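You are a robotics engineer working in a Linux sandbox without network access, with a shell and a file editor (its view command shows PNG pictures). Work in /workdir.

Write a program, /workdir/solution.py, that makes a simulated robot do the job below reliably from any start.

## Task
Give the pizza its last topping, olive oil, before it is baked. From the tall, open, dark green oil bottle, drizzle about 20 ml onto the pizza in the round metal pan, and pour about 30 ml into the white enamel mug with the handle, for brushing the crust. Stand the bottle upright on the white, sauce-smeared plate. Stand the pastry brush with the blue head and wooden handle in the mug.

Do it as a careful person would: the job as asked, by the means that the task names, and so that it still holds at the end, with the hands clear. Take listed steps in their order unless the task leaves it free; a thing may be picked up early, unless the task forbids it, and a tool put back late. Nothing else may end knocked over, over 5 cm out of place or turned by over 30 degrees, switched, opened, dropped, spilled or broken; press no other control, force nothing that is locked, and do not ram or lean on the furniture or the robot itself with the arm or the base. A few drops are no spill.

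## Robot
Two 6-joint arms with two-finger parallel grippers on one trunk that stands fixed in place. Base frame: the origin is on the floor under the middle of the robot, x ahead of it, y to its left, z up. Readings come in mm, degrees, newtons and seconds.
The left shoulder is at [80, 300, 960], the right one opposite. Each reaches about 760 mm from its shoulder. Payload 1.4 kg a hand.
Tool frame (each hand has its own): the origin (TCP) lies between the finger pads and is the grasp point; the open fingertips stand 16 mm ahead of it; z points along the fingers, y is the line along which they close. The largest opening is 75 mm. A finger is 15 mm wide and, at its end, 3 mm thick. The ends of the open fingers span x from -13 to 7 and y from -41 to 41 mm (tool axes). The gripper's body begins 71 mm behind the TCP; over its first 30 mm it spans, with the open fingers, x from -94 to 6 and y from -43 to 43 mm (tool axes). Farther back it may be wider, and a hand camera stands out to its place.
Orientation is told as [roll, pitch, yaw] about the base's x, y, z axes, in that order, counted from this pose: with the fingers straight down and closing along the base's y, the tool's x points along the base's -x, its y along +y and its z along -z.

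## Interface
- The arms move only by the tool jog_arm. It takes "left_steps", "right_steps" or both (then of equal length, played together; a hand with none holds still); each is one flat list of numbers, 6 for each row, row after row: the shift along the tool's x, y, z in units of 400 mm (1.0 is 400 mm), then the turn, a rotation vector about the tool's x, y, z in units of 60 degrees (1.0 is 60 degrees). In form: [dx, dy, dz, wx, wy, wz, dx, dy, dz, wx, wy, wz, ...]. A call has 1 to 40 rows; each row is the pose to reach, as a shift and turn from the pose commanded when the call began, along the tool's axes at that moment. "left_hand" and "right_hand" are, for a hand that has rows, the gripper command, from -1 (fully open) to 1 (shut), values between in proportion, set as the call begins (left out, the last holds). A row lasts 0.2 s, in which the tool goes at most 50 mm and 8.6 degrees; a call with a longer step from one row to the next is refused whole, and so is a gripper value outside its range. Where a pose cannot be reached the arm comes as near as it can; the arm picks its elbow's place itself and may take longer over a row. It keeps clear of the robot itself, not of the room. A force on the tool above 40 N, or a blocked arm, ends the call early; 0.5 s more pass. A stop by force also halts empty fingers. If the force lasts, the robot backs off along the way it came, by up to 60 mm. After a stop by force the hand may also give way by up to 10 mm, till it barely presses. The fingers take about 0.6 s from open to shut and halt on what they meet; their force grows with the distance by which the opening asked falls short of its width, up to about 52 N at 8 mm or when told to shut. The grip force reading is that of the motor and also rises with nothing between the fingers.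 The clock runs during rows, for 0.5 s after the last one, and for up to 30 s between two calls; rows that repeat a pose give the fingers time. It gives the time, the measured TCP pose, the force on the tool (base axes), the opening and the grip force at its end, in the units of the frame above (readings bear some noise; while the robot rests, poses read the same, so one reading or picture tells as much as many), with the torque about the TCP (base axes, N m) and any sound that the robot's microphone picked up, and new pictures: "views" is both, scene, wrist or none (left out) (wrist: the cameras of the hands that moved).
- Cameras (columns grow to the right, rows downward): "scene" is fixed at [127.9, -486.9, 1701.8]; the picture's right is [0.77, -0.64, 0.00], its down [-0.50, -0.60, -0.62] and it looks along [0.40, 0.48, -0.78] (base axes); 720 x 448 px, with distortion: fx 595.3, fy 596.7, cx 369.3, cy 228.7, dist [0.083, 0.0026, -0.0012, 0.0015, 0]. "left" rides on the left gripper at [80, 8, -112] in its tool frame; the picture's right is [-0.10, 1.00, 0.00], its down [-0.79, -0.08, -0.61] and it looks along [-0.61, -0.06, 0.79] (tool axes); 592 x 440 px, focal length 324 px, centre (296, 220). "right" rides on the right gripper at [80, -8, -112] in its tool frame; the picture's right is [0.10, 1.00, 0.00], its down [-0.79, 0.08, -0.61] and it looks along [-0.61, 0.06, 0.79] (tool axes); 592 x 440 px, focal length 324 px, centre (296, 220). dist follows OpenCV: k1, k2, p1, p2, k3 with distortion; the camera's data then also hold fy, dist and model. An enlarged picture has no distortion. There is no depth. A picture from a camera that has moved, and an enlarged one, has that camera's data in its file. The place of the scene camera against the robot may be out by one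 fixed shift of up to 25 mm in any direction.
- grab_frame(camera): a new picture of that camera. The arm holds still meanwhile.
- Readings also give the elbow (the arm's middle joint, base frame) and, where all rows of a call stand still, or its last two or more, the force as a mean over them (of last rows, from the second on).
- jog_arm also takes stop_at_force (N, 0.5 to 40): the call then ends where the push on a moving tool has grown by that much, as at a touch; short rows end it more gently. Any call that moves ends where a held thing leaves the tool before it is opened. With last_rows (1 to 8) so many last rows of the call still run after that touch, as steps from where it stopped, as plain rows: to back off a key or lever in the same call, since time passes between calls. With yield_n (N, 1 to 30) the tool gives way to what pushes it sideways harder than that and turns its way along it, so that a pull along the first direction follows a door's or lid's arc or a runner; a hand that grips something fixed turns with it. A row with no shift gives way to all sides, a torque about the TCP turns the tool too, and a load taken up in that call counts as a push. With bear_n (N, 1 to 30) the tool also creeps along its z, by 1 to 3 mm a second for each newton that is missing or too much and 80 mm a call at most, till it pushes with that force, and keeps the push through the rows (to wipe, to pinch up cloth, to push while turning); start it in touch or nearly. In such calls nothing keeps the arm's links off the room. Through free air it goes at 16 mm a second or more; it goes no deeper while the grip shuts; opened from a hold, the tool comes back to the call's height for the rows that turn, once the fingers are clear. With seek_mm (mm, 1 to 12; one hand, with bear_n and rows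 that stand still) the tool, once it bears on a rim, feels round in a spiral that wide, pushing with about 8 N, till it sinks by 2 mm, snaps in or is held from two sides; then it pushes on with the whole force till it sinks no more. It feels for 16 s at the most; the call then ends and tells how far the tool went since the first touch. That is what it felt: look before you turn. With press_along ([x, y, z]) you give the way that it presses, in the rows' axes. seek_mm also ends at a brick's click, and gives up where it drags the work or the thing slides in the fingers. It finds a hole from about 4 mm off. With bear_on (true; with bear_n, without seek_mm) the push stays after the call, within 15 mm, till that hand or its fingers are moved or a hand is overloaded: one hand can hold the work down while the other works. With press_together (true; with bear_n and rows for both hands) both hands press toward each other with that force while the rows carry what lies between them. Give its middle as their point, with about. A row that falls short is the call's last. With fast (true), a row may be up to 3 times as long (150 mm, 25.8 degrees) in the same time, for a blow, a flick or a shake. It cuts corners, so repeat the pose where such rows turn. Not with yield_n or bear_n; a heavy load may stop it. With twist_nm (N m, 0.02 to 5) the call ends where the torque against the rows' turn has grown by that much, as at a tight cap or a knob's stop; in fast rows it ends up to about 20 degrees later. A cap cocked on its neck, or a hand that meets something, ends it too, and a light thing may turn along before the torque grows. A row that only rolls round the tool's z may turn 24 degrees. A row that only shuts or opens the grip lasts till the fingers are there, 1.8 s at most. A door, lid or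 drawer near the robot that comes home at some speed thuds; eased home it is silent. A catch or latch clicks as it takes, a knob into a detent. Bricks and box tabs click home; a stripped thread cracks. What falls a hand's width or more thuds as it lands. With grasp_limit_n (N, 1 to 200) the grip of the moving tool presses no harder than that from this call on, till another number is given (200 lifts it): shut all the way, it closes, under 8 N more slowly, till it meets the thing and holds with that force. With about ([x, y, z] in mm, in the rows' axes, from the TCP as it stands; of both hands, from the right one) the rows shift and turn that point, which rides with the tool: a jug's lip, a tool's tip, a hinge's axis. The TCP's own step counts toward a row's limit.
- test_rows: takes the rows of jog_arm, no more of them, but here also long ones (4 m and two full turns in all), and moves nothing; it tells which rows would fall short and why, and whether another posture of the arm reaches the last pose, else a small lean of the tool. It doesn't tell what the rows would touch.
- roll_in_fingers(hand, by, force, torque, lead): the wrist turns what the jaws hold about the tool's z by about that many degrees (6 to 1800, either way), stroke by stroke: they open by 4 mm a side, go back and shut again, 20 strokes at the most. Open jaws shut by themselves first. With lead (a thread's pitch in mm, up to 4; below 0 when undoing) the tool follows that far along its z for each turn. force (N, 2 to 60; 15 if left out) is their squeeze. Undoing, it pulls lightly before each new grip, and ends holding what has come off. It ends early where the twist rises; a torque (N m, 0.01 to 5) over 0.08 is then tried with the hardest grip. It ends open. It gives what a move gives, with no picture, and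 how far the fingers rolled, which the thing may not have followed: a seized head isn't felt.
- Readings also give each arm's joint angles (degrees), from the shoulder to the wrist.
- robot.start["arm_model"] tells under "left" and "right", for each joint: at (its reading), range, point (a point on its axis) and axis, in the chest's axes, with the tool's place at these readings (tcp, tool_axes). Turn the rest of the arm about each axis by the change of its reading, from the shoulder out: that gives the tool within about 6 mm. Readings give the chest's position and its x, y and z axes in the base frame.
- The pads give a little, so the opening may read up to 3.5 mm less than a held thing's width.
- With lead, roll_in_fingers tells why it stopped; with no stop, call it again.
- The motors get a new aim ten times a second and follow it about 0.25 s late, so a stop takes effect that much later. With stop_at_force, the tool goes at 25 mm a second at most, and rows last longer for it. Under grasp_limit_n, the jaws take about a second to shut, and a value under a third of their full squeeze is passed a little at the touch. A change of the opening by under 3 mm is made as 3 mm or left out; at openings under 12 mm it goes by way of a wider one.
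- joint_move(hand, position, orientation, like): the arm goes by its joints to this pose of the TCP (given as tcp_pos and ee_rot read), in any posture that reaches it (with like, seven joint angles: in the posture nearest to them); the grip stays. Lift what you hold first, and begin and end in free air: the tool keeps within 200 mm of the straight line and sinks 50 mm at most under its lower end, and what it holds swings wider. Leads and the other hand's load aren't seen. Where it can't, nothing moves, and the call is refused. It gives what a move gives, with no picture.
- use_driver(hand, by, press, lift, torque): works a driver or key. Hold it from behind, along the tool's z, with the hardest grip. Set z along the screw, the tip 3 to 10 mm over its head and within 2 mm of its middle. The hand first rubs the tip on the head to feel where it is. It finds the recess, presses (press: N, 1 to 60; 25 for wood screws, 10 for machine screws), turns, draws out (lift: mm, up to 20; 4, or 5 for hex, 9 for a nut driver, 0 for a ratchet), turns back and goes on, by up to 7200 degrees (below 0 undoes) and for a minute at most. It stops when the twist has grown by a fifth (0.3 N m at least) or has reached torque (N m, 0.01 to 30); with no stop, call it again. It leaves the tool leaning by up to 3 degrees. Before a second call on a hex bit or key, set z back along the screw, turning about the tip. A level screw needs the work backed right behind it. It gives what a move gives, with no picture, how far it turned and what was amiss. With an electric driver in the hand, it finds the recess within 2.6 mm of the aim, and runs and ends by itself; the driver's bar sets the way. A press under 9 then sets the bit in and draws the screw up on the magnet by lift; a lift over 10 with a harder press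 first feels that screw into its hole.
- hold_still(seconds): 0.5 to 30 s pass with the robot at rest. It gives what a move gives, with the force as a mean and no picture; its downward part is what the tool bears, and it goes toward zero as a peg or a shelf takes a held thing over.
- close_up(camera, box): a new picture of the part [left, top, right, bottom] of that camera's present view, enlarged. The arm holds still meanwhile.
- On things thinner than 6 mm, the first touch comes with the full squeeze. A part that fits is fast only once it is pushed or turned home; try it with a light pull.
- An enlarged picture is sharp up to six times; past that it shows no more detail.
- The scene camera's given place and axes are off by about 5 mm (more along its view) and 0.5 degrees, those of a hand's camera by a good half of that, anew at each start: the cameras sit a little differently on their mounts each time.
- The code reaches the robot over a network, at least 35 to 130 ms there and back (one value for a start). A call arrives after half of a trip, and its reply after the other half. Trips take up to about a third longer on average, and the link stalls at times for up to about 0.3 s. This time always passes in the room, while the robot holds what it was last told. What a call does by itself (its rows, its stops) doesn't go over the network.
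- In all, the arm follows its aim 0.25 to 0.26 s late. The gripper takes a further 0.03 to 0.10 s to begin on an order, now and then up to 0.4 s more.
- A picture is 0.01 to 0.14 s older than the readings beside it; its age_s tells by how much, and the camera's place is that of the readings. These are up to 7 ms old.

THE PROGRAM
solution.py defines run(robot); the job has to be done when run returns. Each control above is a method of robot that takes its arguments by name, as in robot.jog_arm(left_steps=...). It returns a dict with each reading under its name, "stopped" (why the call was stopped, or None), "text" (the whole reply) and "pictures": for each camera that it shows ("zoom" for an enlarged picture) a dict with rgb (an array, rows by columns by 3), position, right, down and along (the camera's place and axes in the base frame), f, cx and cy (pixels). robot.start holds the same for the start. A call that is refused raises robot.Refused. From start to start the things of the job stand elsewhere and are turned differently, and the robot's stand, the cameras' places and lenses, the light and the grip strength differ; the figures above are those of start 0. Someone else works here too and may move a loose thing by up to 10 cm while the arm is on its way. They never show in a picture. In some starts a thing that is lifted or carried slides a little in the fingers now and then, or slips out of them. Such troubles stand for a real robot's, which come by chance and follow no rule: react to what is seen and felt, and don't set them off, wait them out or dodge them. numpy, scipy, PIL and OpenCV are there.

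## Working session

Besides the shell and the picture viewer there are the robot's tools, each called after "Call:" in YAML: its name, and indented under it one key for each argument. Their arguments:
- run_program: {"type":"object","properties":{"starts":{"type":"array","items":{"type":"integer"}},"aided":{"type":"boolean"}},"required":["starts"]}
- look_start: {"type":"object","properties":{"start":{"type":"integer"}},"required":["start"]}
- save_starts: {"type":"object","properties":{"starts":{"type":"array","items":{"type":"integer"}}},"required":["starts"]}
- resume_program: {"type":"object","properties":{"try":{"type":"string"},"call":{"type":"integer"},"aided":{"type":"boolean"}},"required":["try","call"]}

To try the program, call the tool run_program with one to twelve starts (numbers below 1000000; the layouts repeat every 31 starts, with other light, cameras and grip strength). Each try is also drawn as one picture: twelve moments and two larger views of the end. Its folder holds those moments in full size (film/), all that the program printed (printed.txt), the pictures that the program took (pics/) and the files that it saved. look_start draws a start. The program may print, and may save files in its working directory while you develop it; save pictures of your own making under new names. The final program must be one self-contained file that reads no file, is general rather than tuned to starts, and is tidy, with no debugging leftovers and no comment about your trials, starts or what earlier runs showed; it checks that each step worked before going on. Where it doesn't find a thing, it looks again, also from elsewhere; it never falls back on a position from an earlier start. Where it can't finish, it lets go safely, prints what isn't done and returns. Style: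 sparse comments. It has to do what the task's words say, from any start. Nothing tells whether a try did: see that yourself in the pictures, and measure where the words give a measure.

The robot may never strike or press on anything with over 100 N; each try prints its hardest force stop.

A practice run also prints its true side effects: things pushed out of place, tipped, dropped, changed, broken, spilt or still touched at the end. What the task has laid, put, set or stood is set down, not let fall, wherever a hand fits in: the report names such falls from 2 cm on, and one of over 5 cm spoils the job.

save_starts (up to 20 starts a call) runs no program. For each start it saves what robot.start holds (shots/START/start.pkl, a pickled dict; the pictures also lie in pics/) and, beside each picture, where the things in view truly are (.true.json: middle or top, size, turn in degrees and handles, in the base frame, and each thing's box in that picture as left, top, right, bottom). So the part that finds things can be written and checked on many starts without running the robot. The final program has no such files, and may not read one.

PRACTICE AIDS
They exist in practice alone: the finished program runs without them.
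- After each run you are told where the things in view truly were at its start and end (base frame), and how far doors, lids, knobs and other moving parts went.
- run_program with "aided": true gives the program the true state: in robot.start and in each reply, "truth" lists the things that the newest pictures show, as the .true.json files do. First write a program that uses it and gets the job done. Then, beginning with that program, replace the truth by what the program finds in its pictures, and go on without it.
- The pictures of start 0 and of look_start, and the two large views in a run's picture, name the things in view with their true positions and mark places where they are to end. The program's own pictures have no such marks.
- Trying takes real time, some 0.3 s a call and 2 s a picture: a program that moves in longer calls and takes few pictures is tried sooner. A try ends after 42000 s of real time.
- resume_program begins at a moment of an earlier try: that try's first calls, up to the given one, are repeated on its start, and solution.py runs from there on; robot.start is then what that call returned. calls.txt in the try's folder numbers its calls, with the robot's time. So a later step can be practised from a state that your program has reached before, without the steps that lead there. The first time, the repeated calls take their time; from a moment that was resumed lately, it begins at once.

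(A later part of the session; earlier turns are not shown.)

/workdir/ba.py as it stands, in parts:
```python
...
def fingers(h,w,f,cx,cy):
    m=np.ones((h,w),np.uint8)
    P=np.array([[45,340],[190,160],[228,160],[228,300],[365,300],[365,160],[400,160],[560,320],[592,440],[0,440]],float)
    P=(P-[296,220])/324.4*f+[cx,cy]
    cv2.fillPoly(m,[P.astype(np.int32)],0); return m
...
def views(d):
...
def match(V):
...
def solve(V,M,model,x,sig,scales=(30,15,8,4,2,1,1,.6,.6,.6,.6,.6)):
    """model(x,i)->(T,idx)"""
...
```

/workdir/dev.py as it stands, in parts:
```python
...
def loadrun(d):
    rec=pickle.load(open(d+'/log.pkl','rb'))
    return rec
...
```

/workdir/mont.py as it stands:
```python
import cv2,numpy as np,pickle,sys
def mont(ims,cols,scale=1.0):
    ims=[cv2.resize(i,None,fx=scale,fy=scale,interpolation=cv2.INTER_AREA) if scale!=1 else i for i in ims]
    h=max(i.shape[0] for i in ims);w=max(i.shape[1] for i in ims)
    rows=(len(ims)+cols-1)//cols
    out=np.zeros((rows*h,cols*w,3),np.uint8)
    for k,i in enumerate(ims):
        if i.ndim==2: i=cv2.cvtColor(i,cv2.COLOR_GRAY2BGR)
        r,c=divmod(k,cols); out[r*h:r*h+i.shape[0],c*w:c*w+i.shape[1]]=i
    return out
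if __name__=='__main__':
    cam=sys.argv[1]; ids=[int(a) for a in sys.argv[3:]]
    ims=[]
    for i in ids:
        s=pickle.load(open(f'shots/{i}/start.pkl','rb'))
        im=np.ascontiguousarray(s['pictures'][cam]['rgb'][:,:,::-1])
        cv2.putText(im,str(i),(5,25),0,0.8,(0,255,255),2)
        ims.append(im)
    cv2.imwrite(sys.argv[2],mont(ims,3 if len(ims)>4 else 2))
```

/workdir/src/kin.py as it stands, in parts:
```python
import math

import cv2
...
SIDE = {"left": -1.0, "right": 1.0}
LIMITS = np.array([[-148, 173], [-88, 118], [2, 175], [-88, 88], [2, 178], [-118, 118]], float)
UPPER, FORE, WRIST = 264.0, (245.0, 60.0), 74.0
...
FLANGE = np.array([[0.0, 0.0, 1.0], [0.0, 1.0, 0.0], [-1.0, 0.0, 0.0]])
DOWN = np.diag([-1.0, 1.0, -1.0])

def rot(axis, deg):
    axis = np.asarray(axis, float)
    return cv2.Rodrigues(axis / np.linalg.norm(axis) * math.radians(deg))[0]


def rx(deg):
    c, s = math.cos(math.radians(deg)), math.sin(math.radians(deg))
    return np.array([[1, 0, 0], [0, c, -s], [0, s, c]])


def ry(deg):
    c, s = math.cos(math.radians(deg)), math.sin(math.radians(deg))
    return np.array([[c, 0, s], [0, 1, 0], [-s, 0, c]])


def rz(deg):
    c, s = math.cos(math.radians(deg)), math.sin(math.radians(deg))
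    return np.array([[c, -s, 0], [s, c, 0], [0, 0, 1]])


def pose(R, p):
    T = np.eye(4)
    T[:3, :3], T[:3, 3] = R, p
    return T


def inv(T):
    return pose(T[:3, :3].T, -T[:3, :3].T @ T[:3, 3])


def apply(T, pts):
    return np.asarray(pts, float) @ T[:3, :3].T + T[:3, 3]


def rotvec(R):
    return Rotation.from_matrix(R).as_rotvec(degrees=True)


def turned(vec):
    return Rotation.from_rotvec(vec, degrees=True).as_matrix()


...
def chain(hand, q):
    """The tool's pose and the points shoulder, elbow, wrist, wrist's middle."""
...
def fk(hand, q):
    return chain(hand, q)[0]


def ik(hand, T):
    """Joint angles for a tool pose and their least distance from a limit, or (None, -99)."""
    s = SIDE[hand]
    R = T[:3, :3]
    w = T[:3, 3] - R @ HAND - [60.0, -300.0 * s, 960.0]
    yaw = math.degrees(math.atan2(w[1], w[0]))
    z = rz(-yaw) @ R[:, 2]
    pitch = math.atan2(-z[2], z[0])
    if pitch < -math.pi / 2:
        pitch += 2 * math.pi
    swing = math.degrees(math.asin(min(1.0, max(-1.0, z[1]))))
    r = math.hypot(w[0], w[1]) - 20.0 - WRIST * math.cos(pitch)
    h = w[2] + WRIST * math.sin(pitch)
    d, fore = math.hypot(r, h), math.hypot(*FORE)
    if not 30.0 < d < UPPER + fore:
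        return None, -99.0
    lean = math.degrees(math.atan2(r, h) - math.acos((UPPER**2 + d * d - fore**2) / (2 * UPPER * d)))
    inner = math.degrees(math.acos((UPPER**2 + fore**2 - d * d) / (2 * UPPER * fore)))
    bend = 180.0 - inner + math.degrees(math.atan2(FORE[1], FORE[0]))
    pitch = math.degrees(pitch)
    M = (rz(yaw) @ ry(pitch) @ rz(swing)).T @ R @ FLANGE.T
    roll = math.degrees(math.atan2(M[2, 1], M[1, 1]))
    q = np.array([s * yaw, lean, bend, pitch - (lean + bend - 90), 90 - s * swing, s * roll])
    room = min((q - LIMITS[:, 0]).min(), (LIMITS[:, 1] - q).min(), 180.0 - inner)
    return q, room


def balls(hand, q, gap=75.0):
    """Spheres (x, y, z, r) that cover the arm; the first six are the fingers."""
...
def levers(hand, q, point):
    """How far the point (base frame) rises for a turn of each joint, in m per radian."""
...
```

View /workdir/v/a.png

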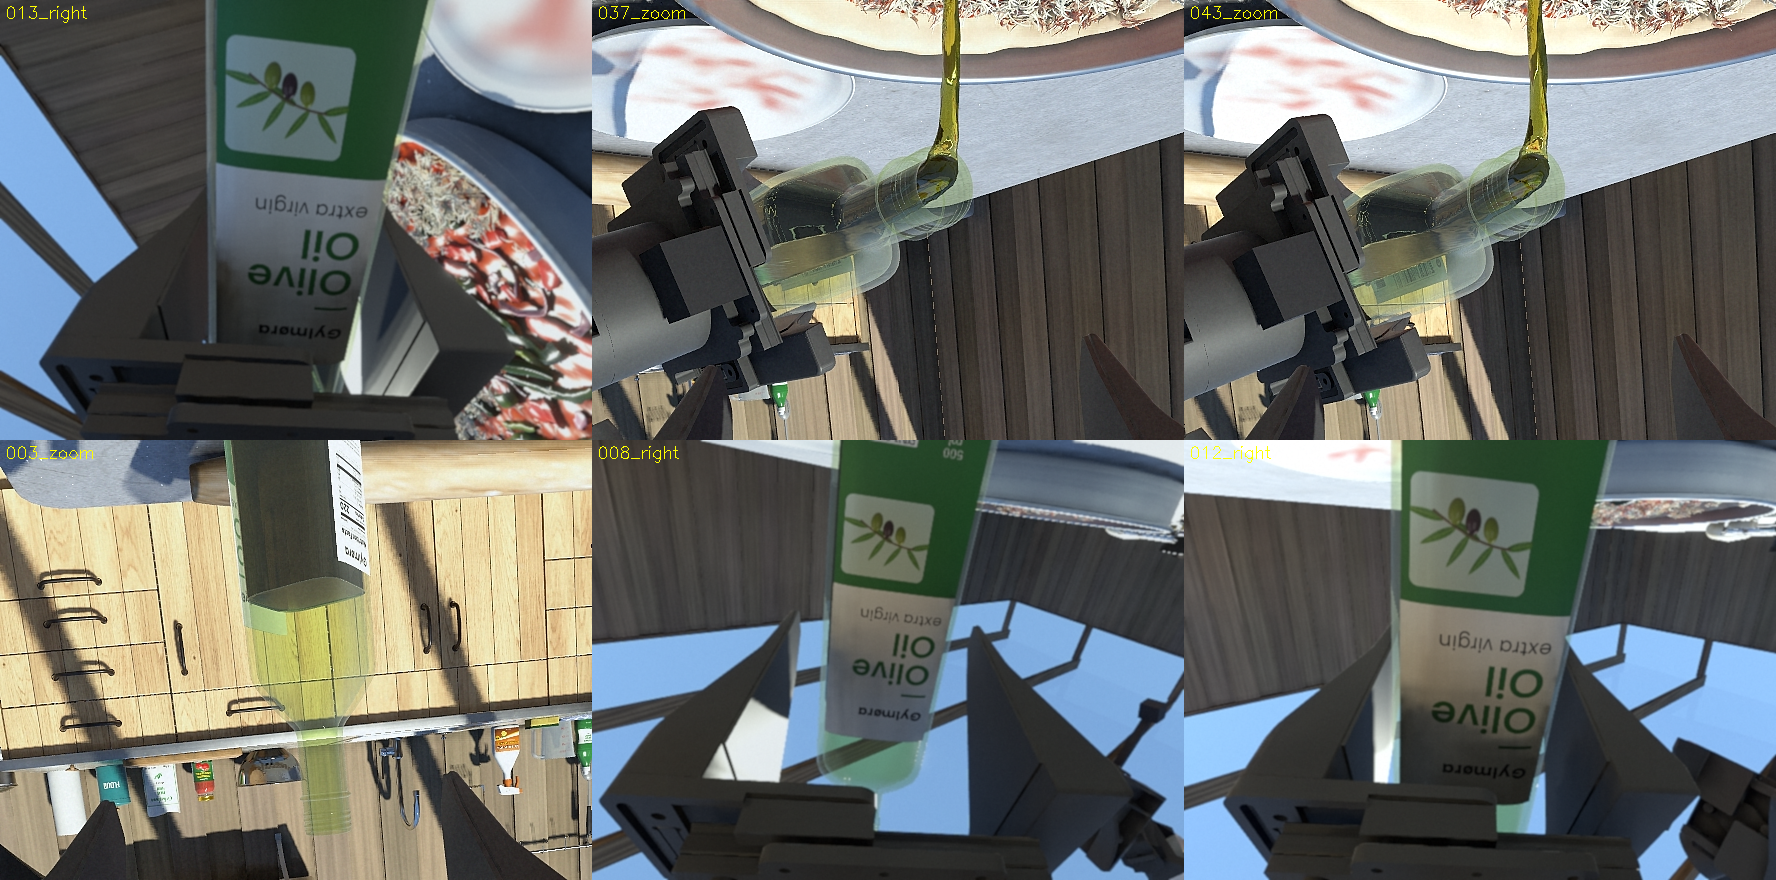

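View /workdir/v/b.png

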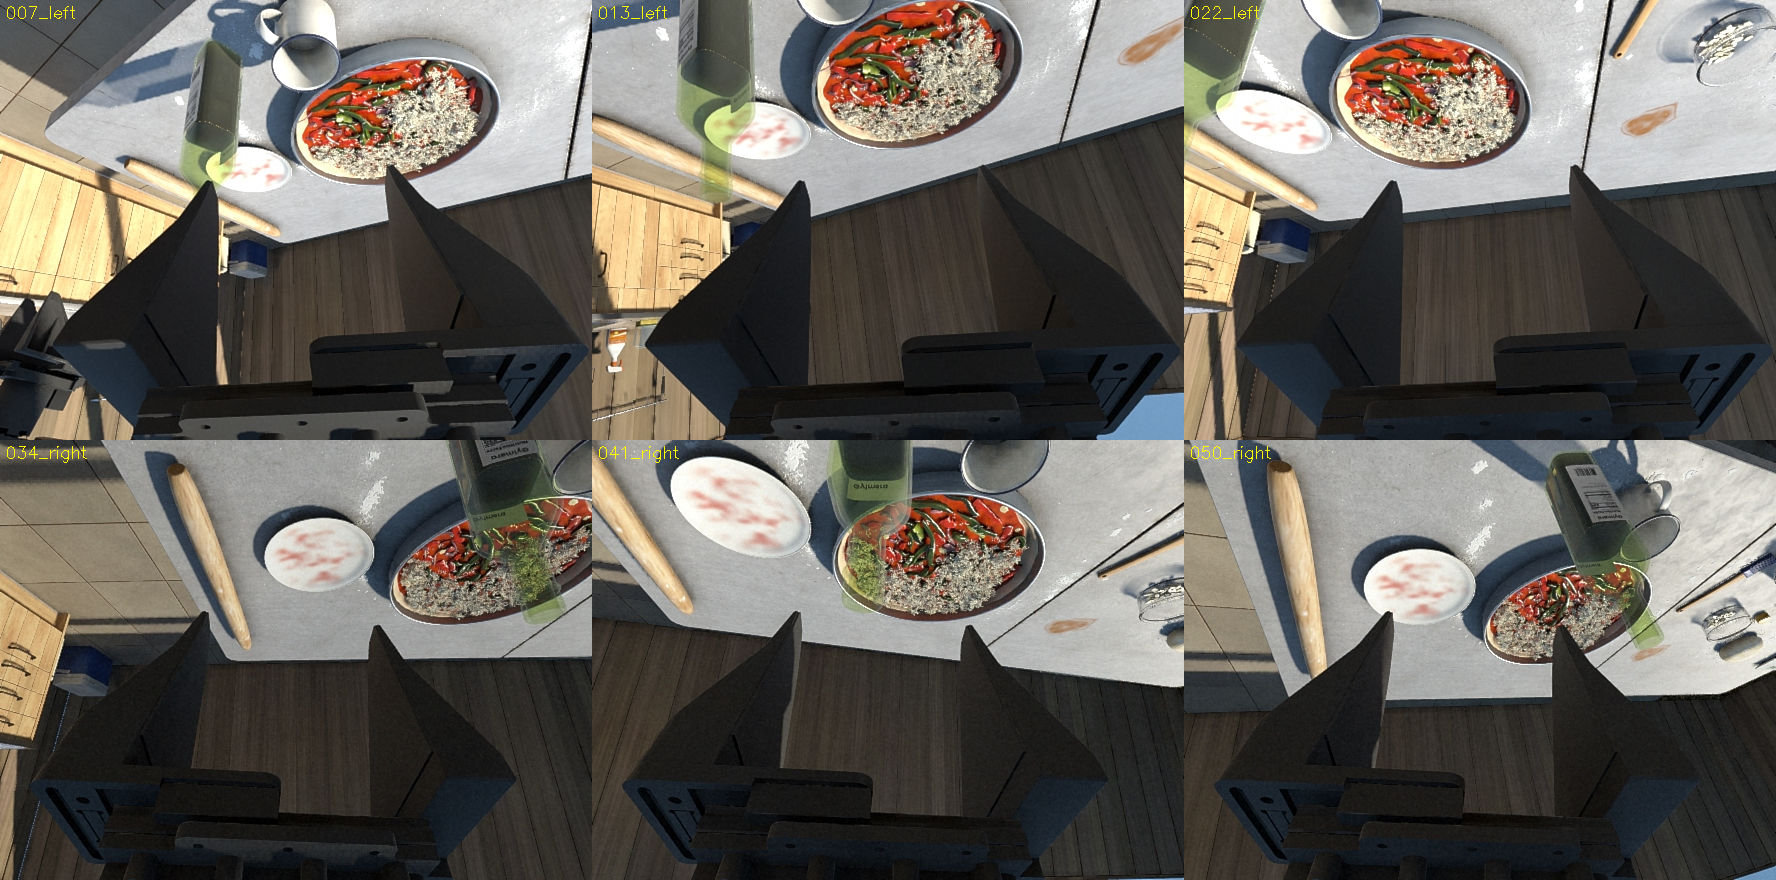

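```bash
cd /workdir; cat src/x1.py; cat > t12.py <<'E'
from ba import *
np.set_printoptions(precision=2)
F=pickle.load(open('v/free.pkl','rb'))
def grav(h,q):
    T,(s,e,w,m)=chain(h,q)
    t=levers(h,q,apply(T,[-44,0,-120]))*0.9*9.8
    t[:4]+=levers(h,q,(w+m)/2)[:4]*.4*9.8
    t[:3]+=levers(h,q,e+.6*(w-e))[:3]*1.1*9.8
    t[:2]+=levers(h,q,(e+s)/2)[:2]*1.4*9.8
    return -t
FL=np.array([0,.03,.03,.5,.5,.5])
def tri(Ti,Tj,A,B):
    a,b=A@Ti[:3,:3].T,B@Tj[:3,:3].T; d=Tj[:3,3]-Ti[:3,3]; ab=(a*b).sum(1)
    s=(a@d-ab*(b@d))/(1-ab**2+1e-12); t=(ab*(a@d)-b@d)/(1-ab**2+1e-12)
    return (Ti[:3,3]+s[:,None]*a+Tj[:3,3]+t[:,None]*b)/2,np.degrees(np.arccos(np.clip(ab,-1,1)))
for st in (0,1,19):
    f=f'v/ba4_{st}.pkl'
    if not os.path.exists(f):
        V=views(f'runs/004_start{st}'); M=match(V)
        for v in V: v.pop('de'); v['X']=inv(fk(v['hand'],v['q']))@v['T0']
        pickle.dump((V,M),open(f,'wb'))
    V,M=pickle.load(open(f,'rb')); n=len(V)
    for v in V: v['g']=grav(v['hand'],v['q'])
    def cam(x,v,r=0):
        o=15*(v['hand']=='right')
        return pose(np.eye(3),x[o+12:o+15])@fk(v['hand'],v['q']+x[o:o+6]+r+FL*grav(v['hand'],v['q']))@v['X']@pose(turned(x[o+6:o+9]),x[o+9:o+12])
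    def model(x,i):
        v=V[i]; o=15*(v['hand']=='right'); k=30+6*i
        return cam(x,v,x[k:k+6]),list(range(o,o+15))+list(range(k,k+6))
    one=np.r_[[.5]*3,[3]*3,[.3]*3,[2.5]*3,[10,4,3]]
    sig=np.r_[one,one,[.15]*(6*n)]
    x,Ts,e,A=solve(V,M,model,np.zeros(len(sig)),sig)
    P=[tri(Ts[i],Ts[j],a,b) for i,j,a,b in M]; ang=np.concatenate([p[1] for p in P]); P=np.concatenate([p[0] for p in P])
    P=P[ang>10]; print(st,len(P),np.histogram(P[:,2],np.arange(720,790,3))[0])
    G=[f for f in F if f['st']==st]; D=[cam(x,f)@inv(f['T']) for f in G]
    sh=np.array([apply(d,apply(f['T'],[0,0,250]))-apply(f['T'],[0,0,250]) for d,f in zip(D,G)]); an=np.array([rotvec(d[:3,:3]) for d in D])
    L=np.array([f['hand']=='left' for f in G])
    for m in (L,~L): print('  shift',np.median(sh[m],0),'mad',np.median(abs(sh[m]-np.median(sh[m],0)),0)*1.5,'ang',np.median(an[m],0),np.median(abs(an[m]-np.median(an[m],0)),0)*1.5)
    print('  L',x[:15],'\n  R',x[15:30])
E
time python t12.py
```

```text
import pickle,time
np.set_printoptions(precision=1,suppress=True,linewidth=170)
def rd(r,h): return pose(Rotation.from_euler('xyz',r[h+'_ee_rot'],degrees=True).as_matrix()@DOWN,r[h+'_tcp_pos'])
def jm(robot,h,T):
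    q,m=ik(h,T)
    if q is None or m<0:
        print('no ik',h,T[:3,3],q,m); return None
    r=robot.joint_move(hand=h,position=list(T[:3,3]),orientation=list(Rotation.from_matrix(T[:3,:3]@DOWN).as_euler('xyz',degrees=True)),like=list(np.insert(q,2,0)))
    M=rd(r,h)
    print('jm',h,r['clock'],'q',q,'dq',np.delete(r[h+'_joint angles'],2)-q,'dp',M[:3,3]-T[:3,3],'dr',rotvec(M[:3,:3]@T[:3,:3].T),'F',r[h+'_ft_force'],r['stopped'])
    return r
def run(robot):
    print([a for a in dir(robot) if not a.startswith('_')])
    print(robot.start.keys())
    th={t['name']:t for t in robot.start['truth']} if isinstance(robot.start['truth'],list) else robot.start['truth']
    print(th.get('olive oil bottle'))
    r=jm(robot,'left',pose(rz(-30)@ry(70)@FLANGE,[400,200,1100])); print(r['text'])
    r=robot.grab_frame(camera='left'); print(r.keys(), r['text'])
    r=jm(robot,'right',pose(rz(20)@ry(70)@FLANGE,[380,-300,1120]))
    r=robot.grab_frame(camera='right')
    r=jm(robot,'left',pose(rz(-60)@ry(75)@FLANGE,[450,100,1000]))
    r=robot.grab_frame(camera='left')
    r=jm(robot,'left',pose(rz(-80)@ry(30)@FLANGE,[470,-20,900]))
    r=robot.grab_frame(camera='left')
    r=robot.close_up(camera='left',box=[196,20,396,320]); print(r['text'],{k:(v if k!='rgb' else v.shape) for k,v in r['pictures']['zoom'].items()})
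    r=robot.close_up(camera='scene',box=[430,280,530,410]); print(r['text'],{k:(v if k!='rgb' else v.shape) for k,v in r['pictures']['zoom'].items()})
    r=robot.close_up(camera='scene',box=[270,270,370,350]); print(r['text'],{k:(v if k!='rgb' else v.shape) for k,v in r['pictures']['zoom'].items()})
    r=robot.close_up(camera='scene',box=[210,120,320,200])
    r=robot.close_up(camera='scene',box=[0,0,720,448]); print(r['text'],{k:(v if k!='rgb' else v.shape) for k,v in r['pictures']['zoom'].items()})
    r=robot.jog_arm(left_steps=[0,0,-0.1,0,0,0],views='wrist'); print(r['text'],r.keys())
    r=robot.hold_still(seconds=1); print(r['text'])
    r=robot.test_rows(left_steps=[0,0,0.5,0,0,0,0,0,1.5,0,0,0]); print(r)
0 2882 [  2   1   4  28  67 241 187 112 120 155 331 372 289 188 129 101  61  44  33  43  22   6   0]
  shift [11.62 -6.67 -0.34] mad [2.01 3.15 1.63] ang [-0.21 -0.02 -0.35] [0.2  0.28 0.17]
  shift [ 8.46 -7.9   0.76] mad [1.35 1.76 0.93] ang [ 0.11 -0.22 -0.4 ] [0.22 0.12 0.16]
  L [-0.22  0.03 -0.37 -4.88 -2.13  1.25 -0.21 -0.02 -0.01 -0.41  1.92 -2.31 -4.71 -1.76  0.31] 
  R [-0.35 -0.13 -0.3  -0.7   1.15 -1.99  0.06 -0.17 -0.21  1.05 -0.3   5.11  4.71  1.76 -0.31]
1 1690 [  0   1   1   4  25  81 112 204 226 141  90 156 140  91  71  30  35  23  12  27  30   7   6]
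  shift [-1.24 -5.    0.53] mad [1.29 2.8  1.56] ang [-0.06 -0.2  -0.59] [0.19 0.1  0.14]
  shift [-4.01 -8.82  1.15] mad [1.23 1.35 0.77] ang [-0.05 -0.09 -0.28] [0.24 0.22 0.18]
  L [ 0.05 -0.33 -0.04 -2.93 -2.52  1.87  0.12 -0.08 -0.05 -0.57  1.83  5.01 -7.93  3.24 -0.18] 
  R [-0.14 -0.25 -0.03  3.53  1.66  1.74  0.01 -0.05 -0.08  1.72 -1.33  0.58  7.93 -3.24  0.18]
19 2884 [  3   6  23  83 227 226 186 141 143 243 386 354 209 150 118  73  79  31  27  14   9   7   4]
  shift [-15.43   3.72  -1.64] mad [1.29 2.26 1.98] ang [0.21 0.37 0.18] [0.17 0.1  0.17]
  shift [-13.61   0.65  -0.79] mad [2.23 1.17 0.9 ] ang [0.36 0.65 0.21] [0.17 0.33 0.13]
  L [ 0.28  0.41  0.12  2.16  0.44 -3.04 -0.06  0.24  0.12  2.79  0.83  1.82 -3.    1.07 -0.65] 
  R [ 0.21  0.34 -0.02  3.77  0.67  1.35  0.05 -0.17 -0.07 -1.17  0.31  2.2   3.   -1.07  0.65]
real	0m30.520s
user	0m30.580s
sys	0m1.479s
```

```bash
cd /workdir; df -h . | tail -1; cat > t13.py <<'E'
from dev import *
np.set_printoptions(precision=2)
for st in (0,1,19):
    R=[k for n,k,r in loadrun(f'runs/008_start{st}') if n=='note']
    for h in ('left','right'):
        C=np.array([k['cmd'] for k in R if k['h']==h]); Q=np.array([k['q'] for k in R if k['h']==h])
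        d=np.diff(C,axis=0); e=(Q-C)[1:]; s=e*np.sign(d)
        print(st,h,'med signed',np.median(s,0),'mad',np.median(abs(s-np.median(s,0)),0),'bias',np.median(e-np.median(s,0)*np.sign(d),0))
        if st==0 and h=='right':
            for a,b in zip(d,e): print('   ',a.round(0),b)
E
python t13.py; cat runs/007_start0/printed.txt | head -40; cat runs/008_start0/calls.txt | tail -5
```

```text
/dev/vda        252G  1.8G   80G   3% /
0 left med signed [-0.06 -0.45 -0.51 -0.32 -0.44 -0.41] mad [0.14 0.2  0.25 0.34 0.13 0.09] bias [-0.04 -0.17  0.08 -0.01  0.01 -0.05]
0 right med signed [-0.13 -0.52 -0.45 -0.4  -0.37 -0.3 ] mad [0.13 0.29 0.32 0.26 0.18 0.19] bias [-0.1  -0.   -0.15  0.03 -0.13 -0.08]
    [  -1.   31.   -5.  -20.   -7. -110.] [ 0.06 -0.4  -0.22  0.42 -0.04  0.21]
    [ 20. -34.  60. -36.  30.  50.] [-0.2   0.78 -0.72  0.6  -0.55 -0.09]
    [-61. -19. -16.  42. -55. -64.] [ 0.1   0.52  0.13 -0.15  0.19  0.34]
    [  0.  11.  17. -16.  -5.  72.] [-0.07 -0.24 -0.63  0.62  0.52 -0.3 ]
    [ 31.  30.  -4. -55.  -5.  -9.] [-0.28 -0.89  0.44  0.91  0.29  0.37]
    [ 23.   7. -63.  83.  58.  57.] [-0.17 -0.96  1.32 -1.13 -0.54 -0.67]
    [-21.   5.  22. -32. -11.  -8.] [-0.1  -0.52 -0.84  0.67 -0.02  0.22]
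    [ -80.  -40.   73.  -38.  -76. -114.] [ 0.57  0.47 -0.31 -0.29  0.71  0.7 ]
    [ 72.  29. -84.  59.  58.  63.] [-0.04 -0.63  0.66 -0.39 -0.19 -0.11]
    [ 16.  -1.  33. -21.  14.  77.] [-0.15 -0.13  0.01 -0.03 -0.35 -0.03]
    [ -72.  -17.   25.  -35.  -77. -163.] [ 0.16 -0.54 -0.51  0.38  0.65  0.07]
    [ 38. -10. -22.  54.  55. 119.] [-0.4   0.72  0.46 -0.36 -0.33 -0.53]
    [ 31.  34. -10. -40.  16. -36.] [-0.44 -1.    0.32 -0.1  -0.61  0.12]
    [ -2. -44.  54. -37. -16.  14.] [-0.34  0.88 -1.14  0.75 -0.42 -0.57]
    [ -15.   54. -108.   85.   -2.  -42.] [-0.02  1.06 -2.79  1.27  0.07  0.22]
    [ 44. -18.  47. -28.  33.  37.] [-0.42  1.03 -0.77  0.41 -0.55 -0.66]
    [-36. -33.  65. -40. -32. -53.] [-0.07  0.29 -0.36  0.39  0.12  0.14]
    [ 15.   6. -43.  53.  25. 121.] [-0.31 -0.66  0.88 -0.55 -0.45 -0.49]
    [-19.  11.  -5. -12. -28. -94.] [ 0.12 -0.22  0.04  0.7   0.38  0.42]
    [-62.  18. -16.  33. -50. -43.] [ 0.02 -0.05 -0.59  0.16  0.49  0.3 ]
1 left med signed [-0.15 -0.48 -0.36 -0.41 -0.5  -0.21] mad [0.09 0.15 0.19 0.17 0.12 0.15] bias [-0.01  0.04 -0.03 -0.04 -0.04 -0.06]
1 right med signed [-0.15 -0.44 -0.41 -0.25 -0.46 -0.15] mad [0.07 0.38 0.56 0.31 0.17 0.13] bias [ 0.   -0.37  0.49 -0.09  0.1   0.06]
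19 left med signed [-0.19 -0.75 -0.66 -0.54 -0.33 -0.17] mad [0.12 0.16 0.19 0.19 0.16 0.13] bias [ 0.05 -0.12  0.14 -0.07 -0.01  0.03]
19 right med signed [-0.11 -0.6  -0.4  -0.17 -0.44 -0.33] mad [0.12 0.16 0.43 0.23 0.13 0.18] bias [-0.02 -0.04  0.13 -0.14 -0.1  -0.02]
up t 16.7 dq [-0.1  0.7  0.5 -0.1  0.4  0.1] tilt 1.16 lip [ 522.2 -290.  1080. ] true [519.0, -289.0, 932.0] 1 mid [ 519.3 -289.4  936. ]
0 t 20.4 dq [-0.1 -1.4  0.2  0.9 -0.1 -0.4] tilt 0.53 lip [ 656.4 -151.3 1146.2] true [656.0, -151.0, 997.0] 2 mid [ 657.5 -152.  1002.2]
69 t 25.6 dq [-0.2 -1.5  0.3  1.9 -0.5  0.9] tilt 68.21 lip [630.4   9.6 948.5] true [651.0, -124.0, 893.0] 70 mid [ 653.1 -122.2  895.1]
74 t 27.5 dq [-0.2 -1.7  0.4  1.8 -0.7  0.7] tilt 73.19 lip [629.7  14.2 930.3] true [652.0, -123.0, 886.0] 75 mid [ 653.8 -121.5  888.7]
78 t 29.1 dq [-0.2 -1.4  0.3  1.5 -0.5  0.9] tilt 76.99 lip [629.6  17.7 913.3] true [652.0, -122.0, 879.0] 78 mid [ 654.1 -120.5  880.9]
80 t 30.2 dq [-0.2 -1.5  0.2  1.7 -0.5  0.9] tilt 79.03 lip [629.9  19.1 904.6] true [652.0, -122.0, 875.0] 80 mid [ 654.4 -120.2  877.2]
82 t 31.4 dq [-0.2 -1.   0.2  1.4 -0.5  0.9] tilt 81.13 lip [629.7  18.7 900.5] true [652.0, -123.0, 876.0] 83 mid [ 654.4 -121.4  878.3]
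83 t 32.4 dq [-0.2 -0.7  0.1  1.2 -0.9  0.8] tilt 82.13 lip [629.2  18.7 898.4] true [652.0, -123.0, 877.0] 84 mid [ 654.6 -121.6  878.7]
84 t 33.4 dq [-0.2 -0.5  0.1  1.1 -0.6  0.7] tilt 83.34 lip [629.1  18.7 896.1] true [652.0, -124.0, 877.0] 85 mid [ 654.1 -122.1  879.4]
85 t 34.4 dq [-0.3 -0.3  0.1  1.2 -1.   0.9] tilt 84.13 lip [629.   18.5 894.5] true [652.0, -124.0, 878.0] 85 mid [ 654.4 -122.5  879.8]
86 t 35.4 dq [-0.3 -0.1  0.1  1.  -0.7  0.6] tilt 85.52 lip [629.3  17.8 892. ] true [652.0, -124.0, 879.0] 87 mid [ 654.6 -123.5  880.7]
87 t 36.4 dq [-0.3  0.2  0.1  1.  -0.9  0.4] tilt 86.71 lip [628.6  18.5 889.5] true [652.0, -125.0, 879.0] 88 mid [ 654.6 -122.9  881.2]
88 t 37.4 dq [-0.3  0.4 -0.1  1.  -0.6  0.7] tilt 87.54 lip [629.4  18.6 889.1] true [652.0, -125.0, 881.0] 89 mid [ 654.7 -123.   882.9]
89 t 38.4 dq [-0.1  0.6 -0.   0.9 -0.3  0.4] tilt 88.83 lip [628.9  18.8 886.6] true [652.0, -124.0, 882.0] 90 mid [ 653.9 -123.   883.7]
90 t 39.4 dq [-0.2  0.4 -0.   0.9 -0.7  0.6] tilt 89.58 lip [629.2  19.2 888.7] true [652.0, -124.0, 886.0] 91 mid [ 654.8 -122.5  887.6]
90 t 40.3 dq [-0.2  0.4 -0.   0.9 -0.7  0.6] tilt 89.58 lip [629.3  19.3 888.8] true [652.0, -124.0, 886.0] 91 mid [ 654.9 -122.4  887.7]
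90 t 41.3 dq [-0.2  0.4 -0.1  0.9 -0.7  0.6] tilt 89.60 lip [629.3  19.4 888.9] true [652.0, -124.0, 886.0] 91 mid [ 654.9 -122.3  887.9]
90 t 42.3 dq [-0.2  0.4 -0.1  0.9 -0.7  0.6] tilt 89.60 lip [629.4  19.4 889.1] true [652.0, -124.0, 886.0] 91 mid [ 655.  -122.3  888.1]
90 t 43.3 dq [-0.2  0.4 -0.1  0.9 -0.7  0.6] tilt 89.60 lip [629.4  19.3 889.3] true [653.0, -124.0, 886.0] 91 mid [ 655.  -122.4  888.3]
0 t 50.9 dq [ 0.1  0.1 -1.   0.5 -0.1 -0.3] tilt 0.54 lip [ 660.9 -148.8 1141.3] true [661.0, -146.0, 991.0] 2 mid [ 662.2 -149.2  997.3]
ik! left None -99.0
Traceback (most recent call last):
  File "solution.py", line 210, in run
    try: go(robot)
         ~~^^^^^^^
  File "solution.py", line 242, in go
    L.joints(L.view([480,150,1050],[640,20,760])); L.zoom([650,30,760],2)
    ~~~~~~~~^^^^^^^^^^^^^^^^^^^^^^^^^^^^^^^^^^^^^
  File "solution.py", line 188, in joints
    Ts=[fk(s.h,q0+(q1-q0)*t) for t in np.linspace(0,1,41)]
                   ~~^~~
TypeError: unsupported operand type(s) for -: 'NoneType' and 'float'
94 134.7 s grab_frame
95 136.6 s jog_arm
96 139.1 s jog_arm
97 139.2 s grab_frame
98 142.9 s jog_arm
```

```bash
cd /workdir; cat > t14.py <<'E'
from dev import *
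from kin import *
from ba import fingers
def mount(h):
    s=SIDE[h]; r=np.array([.10*s,1,0]); a=np.array([-.61,.06*s,.79]); a/=np.linalg.norm(a); r-=a*(r@a); r/=np.linalg.norm(r)
    return pose(np.array([r,np.cross(a,r),a]).T,[80,-8*s,-112])
mask=fingers(440,592,324.4,296,220)
rng=np.random.default_rng(1)
gx,gy=np.meshgrid(np.arange(220,901,40),np.arange(-480,721,40)); G=np.c_[gx.ravel(),gy.ravel(),np.full(gx.size,760)]
bx,by=np.meshgrid(np.arange(280,621,40),np.arange(-440,161,40)); B=np.c_[bx.ravel(),by.ravel(),np.full(bx.size,900)]
P=np.vstack([G,B]); w=np.r_[np.where((G[:,0]>300)&(G[:,0]<850)&(G[:,1]>-400)&(G[:,1]<560),1,.5),np.full(len(B),1.)]
def vis(h,q):
    C=fk(h,q)@mount(h); c=apply(inv(C),P); u=c[:,:2]/np.maximum(c[:,2:],1)*324.4+[296,220]
    ok=(c[:,2]>100)&(u[:,0]>15)&(u[:,0]<577)&(u[:,1]>12)&(u[:,1]<400); ui=np.clip(u,0,[591,439]).astype(int)
    d=np.linalg.norm(c,axis=1)
    return ok*mask[ui[:,1],ui[:,0]]*np.minimum(1,(560/d))**2
def okq(q,y=75):
    b=balls('left',q)
    return (b[:-3,2]-b[:-3,3]).min()>1058 and (b[:,1]-b[:,3]).min()>y-50
C=[]
while len(C)<3000:
    T=pose(rz(rng.uniform(-130,90))@ry(rng.uniform(40,100))@rx(rng.uniform(-35,35))@FLANGE,[rng.uniform(250,620),rng.uniform(80,560),rng.uniform(1070,1160)])
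    q,m=ik('left',T)
    if m<5: continue
    q=np.round(q/5)*5
    if min((q-LIMITS[:,0]).min(),(LIMITS[:,1]-q).min())<3 or q[2]<30 or abs(q[4]-90)>55 or not okq(q): continue
    C.append((q,vis('left',q),vis('right',q)))
A=np.array([c[1]+c[2] for c in C]); Q=np.array([c[0] for c in C])
def util(c): return (w*(1-np.exp(-c/1.6))).sum(-1)
N=8; sel=list(rng.choice(len(C),N))
def div(sel):
    q=Q[sel]; p=np.array([fk('left',x)[:3,3] for x in q])
    return 10*np.log(q[:,4].std()+1)+10*np.log(q[:,5].std()+1)+4*np.log(np.linalg.det(np.cov(p[:,:2].T))+1)
for it in range(6):
    for k in range(N):
        rest=sel[:k]+sel[k+1:]; u=util(A[rest].sum(0)+A); top=np.argsort(-u)[:150]
        sel[k]=max(top,key=lambda i:u[i]+div(rest+[i]))
import itertools
home=np.array([-35,0,80,60,90,0.])
def edge(a,b): return all(okq(a+(b-a)*t,60) for t in np.linspace(0,1,15))
q=Q[sel]; E=np.array([[abs(a-b).max()+1000*(not edge(a,b)) for b in q] for a in q])
best=min(itertools.permutations(range(N)),key=lambda p:sum(E[a,b] for a,b in zip(p,p[1:]))+abs(q[p[0]]-home).max()+abs(q[p[-1]]-home).max())
print([E[a,b] for a,b in zip(best,best[1:])])
for i in best:
    Cm=fk('left',q[i])@mount('left'); print(list(q[i].astype(int).tolist()),fk('left',q[i])[:3,3],Cm[:3,3],Cm[:3,:3]@[0,-.37,.93]*100)
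cov=(np.array([C[i][k] for i in sel for k in (1,2)])>.3).sum(0)
print(cov[:len(G)].reshape(gx.shape)[::-2]); print(cov[len(G):].reshape(bx.shape)[::-2])
E
time python t14.py
```

```text
[np.float64(20.0), np.float64(45.0), np.float64(30.0), np.float64(50.0), np.float64(60.0), np.float64(15.0), np.float64(35.0)]
[-50, 5, 75, 80, 75, -75] [ 284.7  564.7 1089.9] [ 176.7  600.3 1167.8] [ 61.   -7.2 -79.1]
[-30, -10, 90, 80, 70, -70] [ 306.7  421.6 1086.8] [ 211.5  495.4 1153.9] [ 58.8 -33.2 -73.9]
[15, 25, 55, 80, 50, -90] [ 467.   115.2 1085.1] [ 497.4  245.  1120.1] [ -5.4 -84.5 -53.4]
[-5, 25, 55, 85, 50, -60] [ 464.9  257.4 1077. ] [ 411.9  381.4 1105.8] [ 33.  -78.6 -52.5]
[40, -20, 95, 75, 100, -10] [ 260.8  179.1 1103. ] [ 167.   260.3 1163.1] [ 60.5 -38.6 -69.7]
[50, -10, 90, 75, 115, 50] [ 270.7  110.8 1093.1] [ 140.8  112.8 1139.3] [ 77.6  -1.9 -63.2]
[45, -15, 95, 80, 110, 65] [ 249.4  138.  1081.1] [ 129.4  112.  1143.7] [ 68.4   9.9 -72.4]
[10, -15, 95, 85, 115, 65] [ 289.6  294.2 1078.5] [ 213.   196.  1137.7] [ 43.9  55.5 -70.8]
[[ 1  1  1  1  1  1  1  3  3  3  3  3  3  3  3  3  2  1]
 [ 3  3  3  3  2  3  4  4  4  4  4  4  5  4  3  3  3  2]
 [ 4  4  4  4  6  5  5  5  5  5  5  5  4  4  4  4  3  3]
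 [ 3  4  5  6  6  5  5  6  6  7  7  6  7  8  7  7  6  5]
 [ 2  4  5  6  7  5  7  7  7  6  6  8  8  9  9  8  7  7]
 [ 3  4  5  7  7  6  6  6  7  7  8  9  9 10 10 10  9  9]
 [ 4  4  6  7  7  7  6  7  7  9  9  9  9 10 11 10  8  8]
 [ 4  4  5  6  7  7  7 11  9  8  8  8  8  9  9 10 11  9]
 [ 2  4  4  6  7  8 10  9  9  8  8  9 10  9  9  9  8  7]
 [ 4  6  6  4  4  6  9 10  9  8 10 10 10 10  9  8  8  8]
 [ 2  4  4  6  7  8 11  9  8  9  8  9 10  9  9  9  9  8]
 [ 4  4  5  6  7  7  8 11  9  9  8  8  8  9  9 10 11  9]
 [ 4  4  6  7  7  7  7  6  7 10  9  9  9 10 11 10  8  8]
 [ 3  4  5  7  7  7  7  6  7  7  9  9  9 10 10 10  9  9]
 [ 2  4  5  6  7  7  8  7  7  6  6  8  8  9  9  8  7  7]
 [ 3  4  5  6  6  5  5  6  6  7  7  6  7  8  7  7  6  5]]
[[ 4  6  7  7  7  8 11 10 10]
 [ 6  9  9 10 10 10  8  9  9]
 [ 8  8 11 10 12 11  8  8 10]
 [ 6  9  9 10  9 10  8  9  9]
 [ 4  6  8  7  6  9 11 10 10]
 [ 4  7  7  5  6  7  8 10  8]
 [ 6  8  8  6  5  4  4  5 10]
 [ 5  8  7  5  5  5  5  4  6]]
real	0m6.462s
user	0m5.793s
sys	0m0.361s
```

```bash
cd /workdir; cat > src/arm.py <<'E'


FRICTION = np.array([0.15, 0.55, 0.5, 0.45, 0.4, 0.3])
STIFFNESS = np.array([80.0, 80.0, 80.0, 13.0, 14.0, 14.0])
FLEX = np.array([0.0, 0.03, 0.03, 0.5, 0.5, 0.5])
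FOCAL, WIDTH, HEIGHT = 324.4, 592, 440
FINGERS = np.array([[45, 340], [190, 160], [228, 160], [228, 300], [365, 300], [365, 160], [400, 160],
                    [560, 320], [592, 440], [0, 440]], float)


class Failure(Exception):
    pass


def sample(image, uv):
    flat = uv.reshape(-1, 1, 2).astype(np.float32)
    parts = [cv2.remap(image, flat[i:i + 30000], None, cv2.INTER_LINEAR) for i in range(0, len(flat), 30000)]
    return np.concatenate(parts).reshape(uv.shape[:-1] + image.shape[2:])


class View:
    """A hand camera's picture with its corrected pose T."""

    def __init__(self, arm, picture):
        self.arm, self.q = arm, arm.read.copy()
        self.rgb, self.f = np.asarray(picture["rgb"]), float(picture["f"])
        self.centre = np.array([picture["cx"], picture["cy"]], float) - 0.5
        u, _, v = np.linalg.svd(np.array([picture["right"], picture["down"], picture["along"]], float).T)
        self.told = pose(u @ v, picture["position"])
        self.T = arm.camera(self.q, self.told, arm.error)
        self.log = np.log(self.rgb.astype(np.float32) + 12.0)
        self.free = np.zeros(self.rgb.shape[:2], np.float32)
        self.free[3:-3, 3:-3] = 1.0
        outline = (FINGERS - [WIDTH / 2, HEIGHT / 2]) * self.f / FOCAL + self.centre
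        cv2.fillPoly(self.free, [outline.astype(np.int32)], 0.0)

    def project(self, points):
        c = apply(inv(self.T), points)
        return np.where(c[..., 2:] > 20.0, c[..., :2] / np.maximum(c[..., 2:], 20.0) * self.f + self.centre, -9999.0)


class Arm:
    """Moves one soft arm along true joint angles, making up for offsets, friction and load."""

    def __init__(self, robot, hand):
        self.robot, self.hand = robot, hand
        self.take(robot.start)
        self.sent, self.ordered = self.told, self.read.copy()
        # Six joint offsets, the camera's turn and shift on its mount, the shift of the arm's base.
        self.error = np.zeros(15)
        self.weight, self.centre, self.held = 0.0, np.zeros(3), np.zeros((0, 4))
        self.lead, self.trim = np.zeros(6), np.zeros(6)
        self.aim = self.joints()
        self.mount = inv(self.told) @ View(self, robot.start["pictures"][hand]).told

    def take(self, reply):
        get = lambda name: np.array(reply[f"{self.hand}_{name}"], float)
        self.told = pose(Rotation.from_euler("xyz", get("ee_rot"), degrees=True).as_matrix() @ DOWN, get("tcp_pos"))
        self.read, self.gap, self.clock = np.delete(get("joint angles"), 2), float(get("finger_gap")), reply["clock"]

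    def burden(self, q):
        """Torques with which the load pulls at the joints."""
        if not self.weight:
            return np.zeros(6)
        return -self.weight * levers(self.hand, q, apply(fk(self.hand, q), self.centre))

    def offsets(self, q, error):
        own = -9.0 * levers(self.hand, q, apply(fk(self.hand, q), [-44.0, 0.0, -120.0]))
        return error[:6] + FLEX * (own * [0, 3, 2, 1, 1, 1] + self.burden(q))

    def correction(self, q, error):
        return shifted(error[12:]) @ fk(self.hand, q + self.offsets(q, error)) @ inv(fk(self.hand, q))

    def camera(self, q, told, error):
        return self.correction(q, error) @ told @ pose(turned(error[6:9]), error[9:12])

    def joints(self):
        return self.read + self.offsets(self.read, self.error)

    def tool(self):
        return self.correction(self.read, self.error) @ self.told

    def pose_at(self, q):
        return shifted(self.error[12:]) @ fk(self.hand, q)

    def motors(self, q):
        return q - self.offsets(q, self.error) - np.degrees(self.burden(q) / STIFFNESS)

    def solve(self, T):
        """True joint angles for a tool pose, and the degrees that the motors have to spare."""
        q, room = ik(self.hand, shifted(-self.error[12:]) @ T)
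        if room < -8.0:
            return None, -99.0
        return q, min(spare(q - self.error[:6]), spare(self.motors(q)))

    def spheres(self, q, gap=None):
        own = balls(self.hand, q, self.gap if gap is None else gap)
        both = np.vstack([np.c_[apply(fk(self.hand, q), self.held[:, :3]), self.held[:, 3]], own]) if len(self.held) else own
        return both + [*self.error[12:], 0.0]

    def send(self, orders, **options):
        poses = [fk(self.hand, np.clip(q, LIMITS[:, 0], LIMITS[:, 1])) for q in orders]
        steps = []
        for T in poses:
            D = inv(self.sent) @ T
            steps += [*(D[:3, 3] / 400.0), *(rotvec(D[:3, :3]) / 60.0)]
        reply = self.robot.jog_arm(**{f"{self.hand}_steps": [float(v) for v in steps]}, **options)
        self.take(reply)
        self.sent, self.ordered = poses[-1], orders[-1]
        if reply["stopped"]:
            self.anchor()
            raise Failure(f"the {self.hand} arm was stopped: {reply['stopped']}")

    def anchor(self):
        """Make the commanded pose known again after a stop."""
        self.aim, self.lead, self.trim = self.joints(), np.zeros(6), np.zeros(6)
        self.ordered = np.clip(self.motors(self.aim), LIMITS[:, 0], LIMITS[:, 1])
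        self.sent = fk(self.hand, self.ordered)
        angles = Rotation.from_matrix(self.sent[:3, :3] @ DOWN).as_euler("xyz", degrees=True)
        self.take(self.robot.joint_move(hand=self.hand, position=self.sent[:3, 3].tolist(), orientation=angles.tolist(),
                                        like=np.insert(self.ordered, 2, 0.0).tolist()))

    def follow(self, path, speed=1.0, ease=3, rest=0):
        """Go through the joint waypoints; at speed 1 a row is 30 mm or 5 degrees."""
        dense = np.array([self.aim] + [q for a, b in zip([self.aim, *path], path) for q in between(a, b, 2.0)])
        poses = [fk(self.hand, q) for q in dense]
        cost = [max(np.linalg.norm(b[:3, 3] - a[:3, 3]) / 30.0, angle(a, b) / 5.0) for a, b in zip(poses, poses[1:])]
        time = np.r_[0.0, np.cumsum(np.maximum(cost, abs(np.diff(dense, axis=0)).max(1) / 7.0 + 1e-9))] / speed
        stops = np.linspace(0.0, time[-1], int(time[-1]) + 2)[1:]
        rows = np.array([np.interp(stops, time, column) for column in dense.T]).T
        for part in np.array_split(rows, len(rows) // (40 - ease - rest) + 1):
            orders = [self.ordered] * (ease - 1)
            for q in part:
                self.lead = np.clip(self.lead + 3.0 * (q - self.aim), -FRICTION, FRICTION)
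                self.trim = self.trim * math.exp(-abs(q - self.aim).max() / 40.0)
                self.aim = q
                orders.append(self.motors(q) + self.lead + self.trim)
            orders += [orders[-1]] * (ease - 1 + rest)
            self.send([np.mean(orders[i:i + ease], axis=0) for i in range(len(orders) - ease + 1)])

    def line(self, start, end):
        """Joint waypoints on a straight line between two tool poses, or None."""
        turn = rotvec(start[:3, :3].T @ end[:3, :3])
        count = int(max(np.linalg.norm(end[:3, 3] - start[:3, 3]) / 20.0, np.linalg.norm(turn) / 8.0)) + 1
        path = [self.solve(pose(start[:3, :3] @ turned(turn * t), start[:3, 3] * (1 - t) + end[:3, 3] * t))
                for t in np.arange(1, count + 1) / count]
        return [q for q, _ in path] if min(room for _, room in path) >= 0.0 else None

    def glide(self, T, **options):
        path = self.line(self.pose_at(self.aim), T)
        if path is None:
            raise Failure(f"the {self.hand} arm cannot reach {T[:3, 3].round()}")
        self.follow(path, **options)

    def miss(self):
        return self.pose_at(self.aim)[:3, 3] - self.tool()[:3, 3]

    def settle(self, within=1.5, tries=4):
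        for _ in range(tries):
            off = self.aim - self.joints()
            if np.linalg.norm(self.miss()) < within and abs(off).max() < within / 2.0:
                break
            self.trim = np.clip(self.trim + 0.9 * off * (abs(off) > 0.08), -4.0, 4.0)
            self.follow([self.aim], ease=2)

    def open(self, width, rows=4, **options):
        self.send([self.ordered] * rows, **{f"{self.hand}_hand": 1.0 - 2.0 * width / 75.0}, **options)

    def look(self, point=None, zoom=1.0):
        if zoom <= 1.0:
            return View(self, self.robot.grab_frame(camera=self.hand)["pictures"][self.hand])
        c = apply(inv(self.camera(self.read, self.told @ self.mount, self.error)), point)
        size = np.array([WIDTH, HEIGHT])
        half = np.round(size / 2.0 / zoom)
        middle = np.clip(np.round(c[:2] / c[2] * FOCAL + size / 2.0), half, size - half)
        box = [int(v) for v in (*(middle - half), *(middle + half))]
        return View(self, self.robot.close_up(camera=self.hand, box=box)["pictures"]["zoom"])
E
python - <<'E'
s=open('/workdir/src/kin.py').read()
s=s.replace('''def rot(axis, deg):
    axis = np.asarray(axis, float)
    return cv2.Rodrigues(axis / np.linalg.norm(axis) * math.radians(deg))[0]


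''','')
s=s.replace('''def rotvec(R):
    return Rotation.from_matrix(R).as_rotvec(degrees=True)


def turned(vec):
    return Rotation.from_rotvec(vec, degrees=True).as_matrix()
''','''def shifted(by):
    return pose(np.eye(3), by)


def rotvec(R):
    return Rotation.from_matrix(R).as_rotvec(degrees=True)


def turned(vec):
    return cv2.Rodrigues(np.radians(np.asarray(vec, float)))[0]


def angle(A, B):
    return math.degrees(math.acos(min(1.0, max(-1.0, ((A[:3, :3] * B[:3, :3]).sum() - 1.0) / 2.0))))


def unit(v):
    return v / (np.linalg.norm(v, axis=-1, keepdims=True) + 1e-12)


def between(a, b, step):
    count = int(abs(b - a).max() / step) + 1
    return a + np.outer(np.arange(1, count + 1) / count, b - a)
''')
s=s.replace('''    room = min((q - LIMITS[:, 0]).min(), (LIMITS[:, 1] - q).min(), 180.0 - inner)
    return q, room
''','''    return q, spare(q)


def spare(q):
    return min((q - LIMITS[:, 0]).min(), (LIMITS[:, 1] - q).min())
''')
s=s.replace("[[-148, 173], [-88, 118], [2, 175], [-88, 88], [2, 178], [-118, 118]]","[[-146, 171], [-86, 116], [19, 173], [-87, 87], [6, 174], [-117, 117]]")
s=s.replace("import math\n","import itertools\nimport math\n")
open('/workdir/src/kin.py','w').write(s)
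E
python - <<'E'
import pickle
s=pickle.load(open('/workdir/shots/0/start.pkl','rb'))
for j in s['arm_model']['right']['joints'] if 'joints' in s['arm_model']['right'] else s['arm_model']['right'].items(): print(j)
print({k:v for k,v in s['pictures']['right'].items() if k!='rgb'})
E
```

```text
('at', [-36.05, 4.79, 0.0, 88.24, 86.66, 90.49, -35.81])
('range', [[-148.0, 173.0], [-88.0, 118.0], [0.0, 0.0], [2.0, 175.0], [-88.0, 88.0], [2.0, 178.0], [-118.0, 118.0]])
('point', [[60.0, -300.0, -40.9], [76.2, -311.7, 0.0], [76.2, -311.7, 0.0], [94.0, -324.7, 263.1], [294.4, -470.6, 310.0], [326.7, -494.1, 236.2], [294.7, -471.2, 200.7]])
('axis', [[0.0, 0.0, 1.0], [0.5884, 0.8085, 0.0], [0.0, 0.0, 0.0], [0.5884, 0.8085, 0.0], [0.5884, 0.8085, 0.0], [-0.8085, 0.5884, -0.0054], [-0.0007, -0.0102, -0.9999]])
('slides', [False, False, False, False, False, False, False])
('tcp', [250.6, -472.3, 69.8])
('tool_axes', [[-1.0, 0.0042, 0.0006], [0.0042, 0.9999, -0.0102], [-0.0007, -0.0102, -0.9999]])
{'position': array([ 170.5, -479.6, 1142. ]), 'right': array([-0.0931,  0.9956, -0.0083]), 'down': array([0.7877, 0.0787, 0.611 ]), 'along': array([ 0.6089,  0.0504, -0.7916]), 'f': 324.4, 'cx': 296.0, 'cy': 220.0, 'age_s': 0.076}
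```

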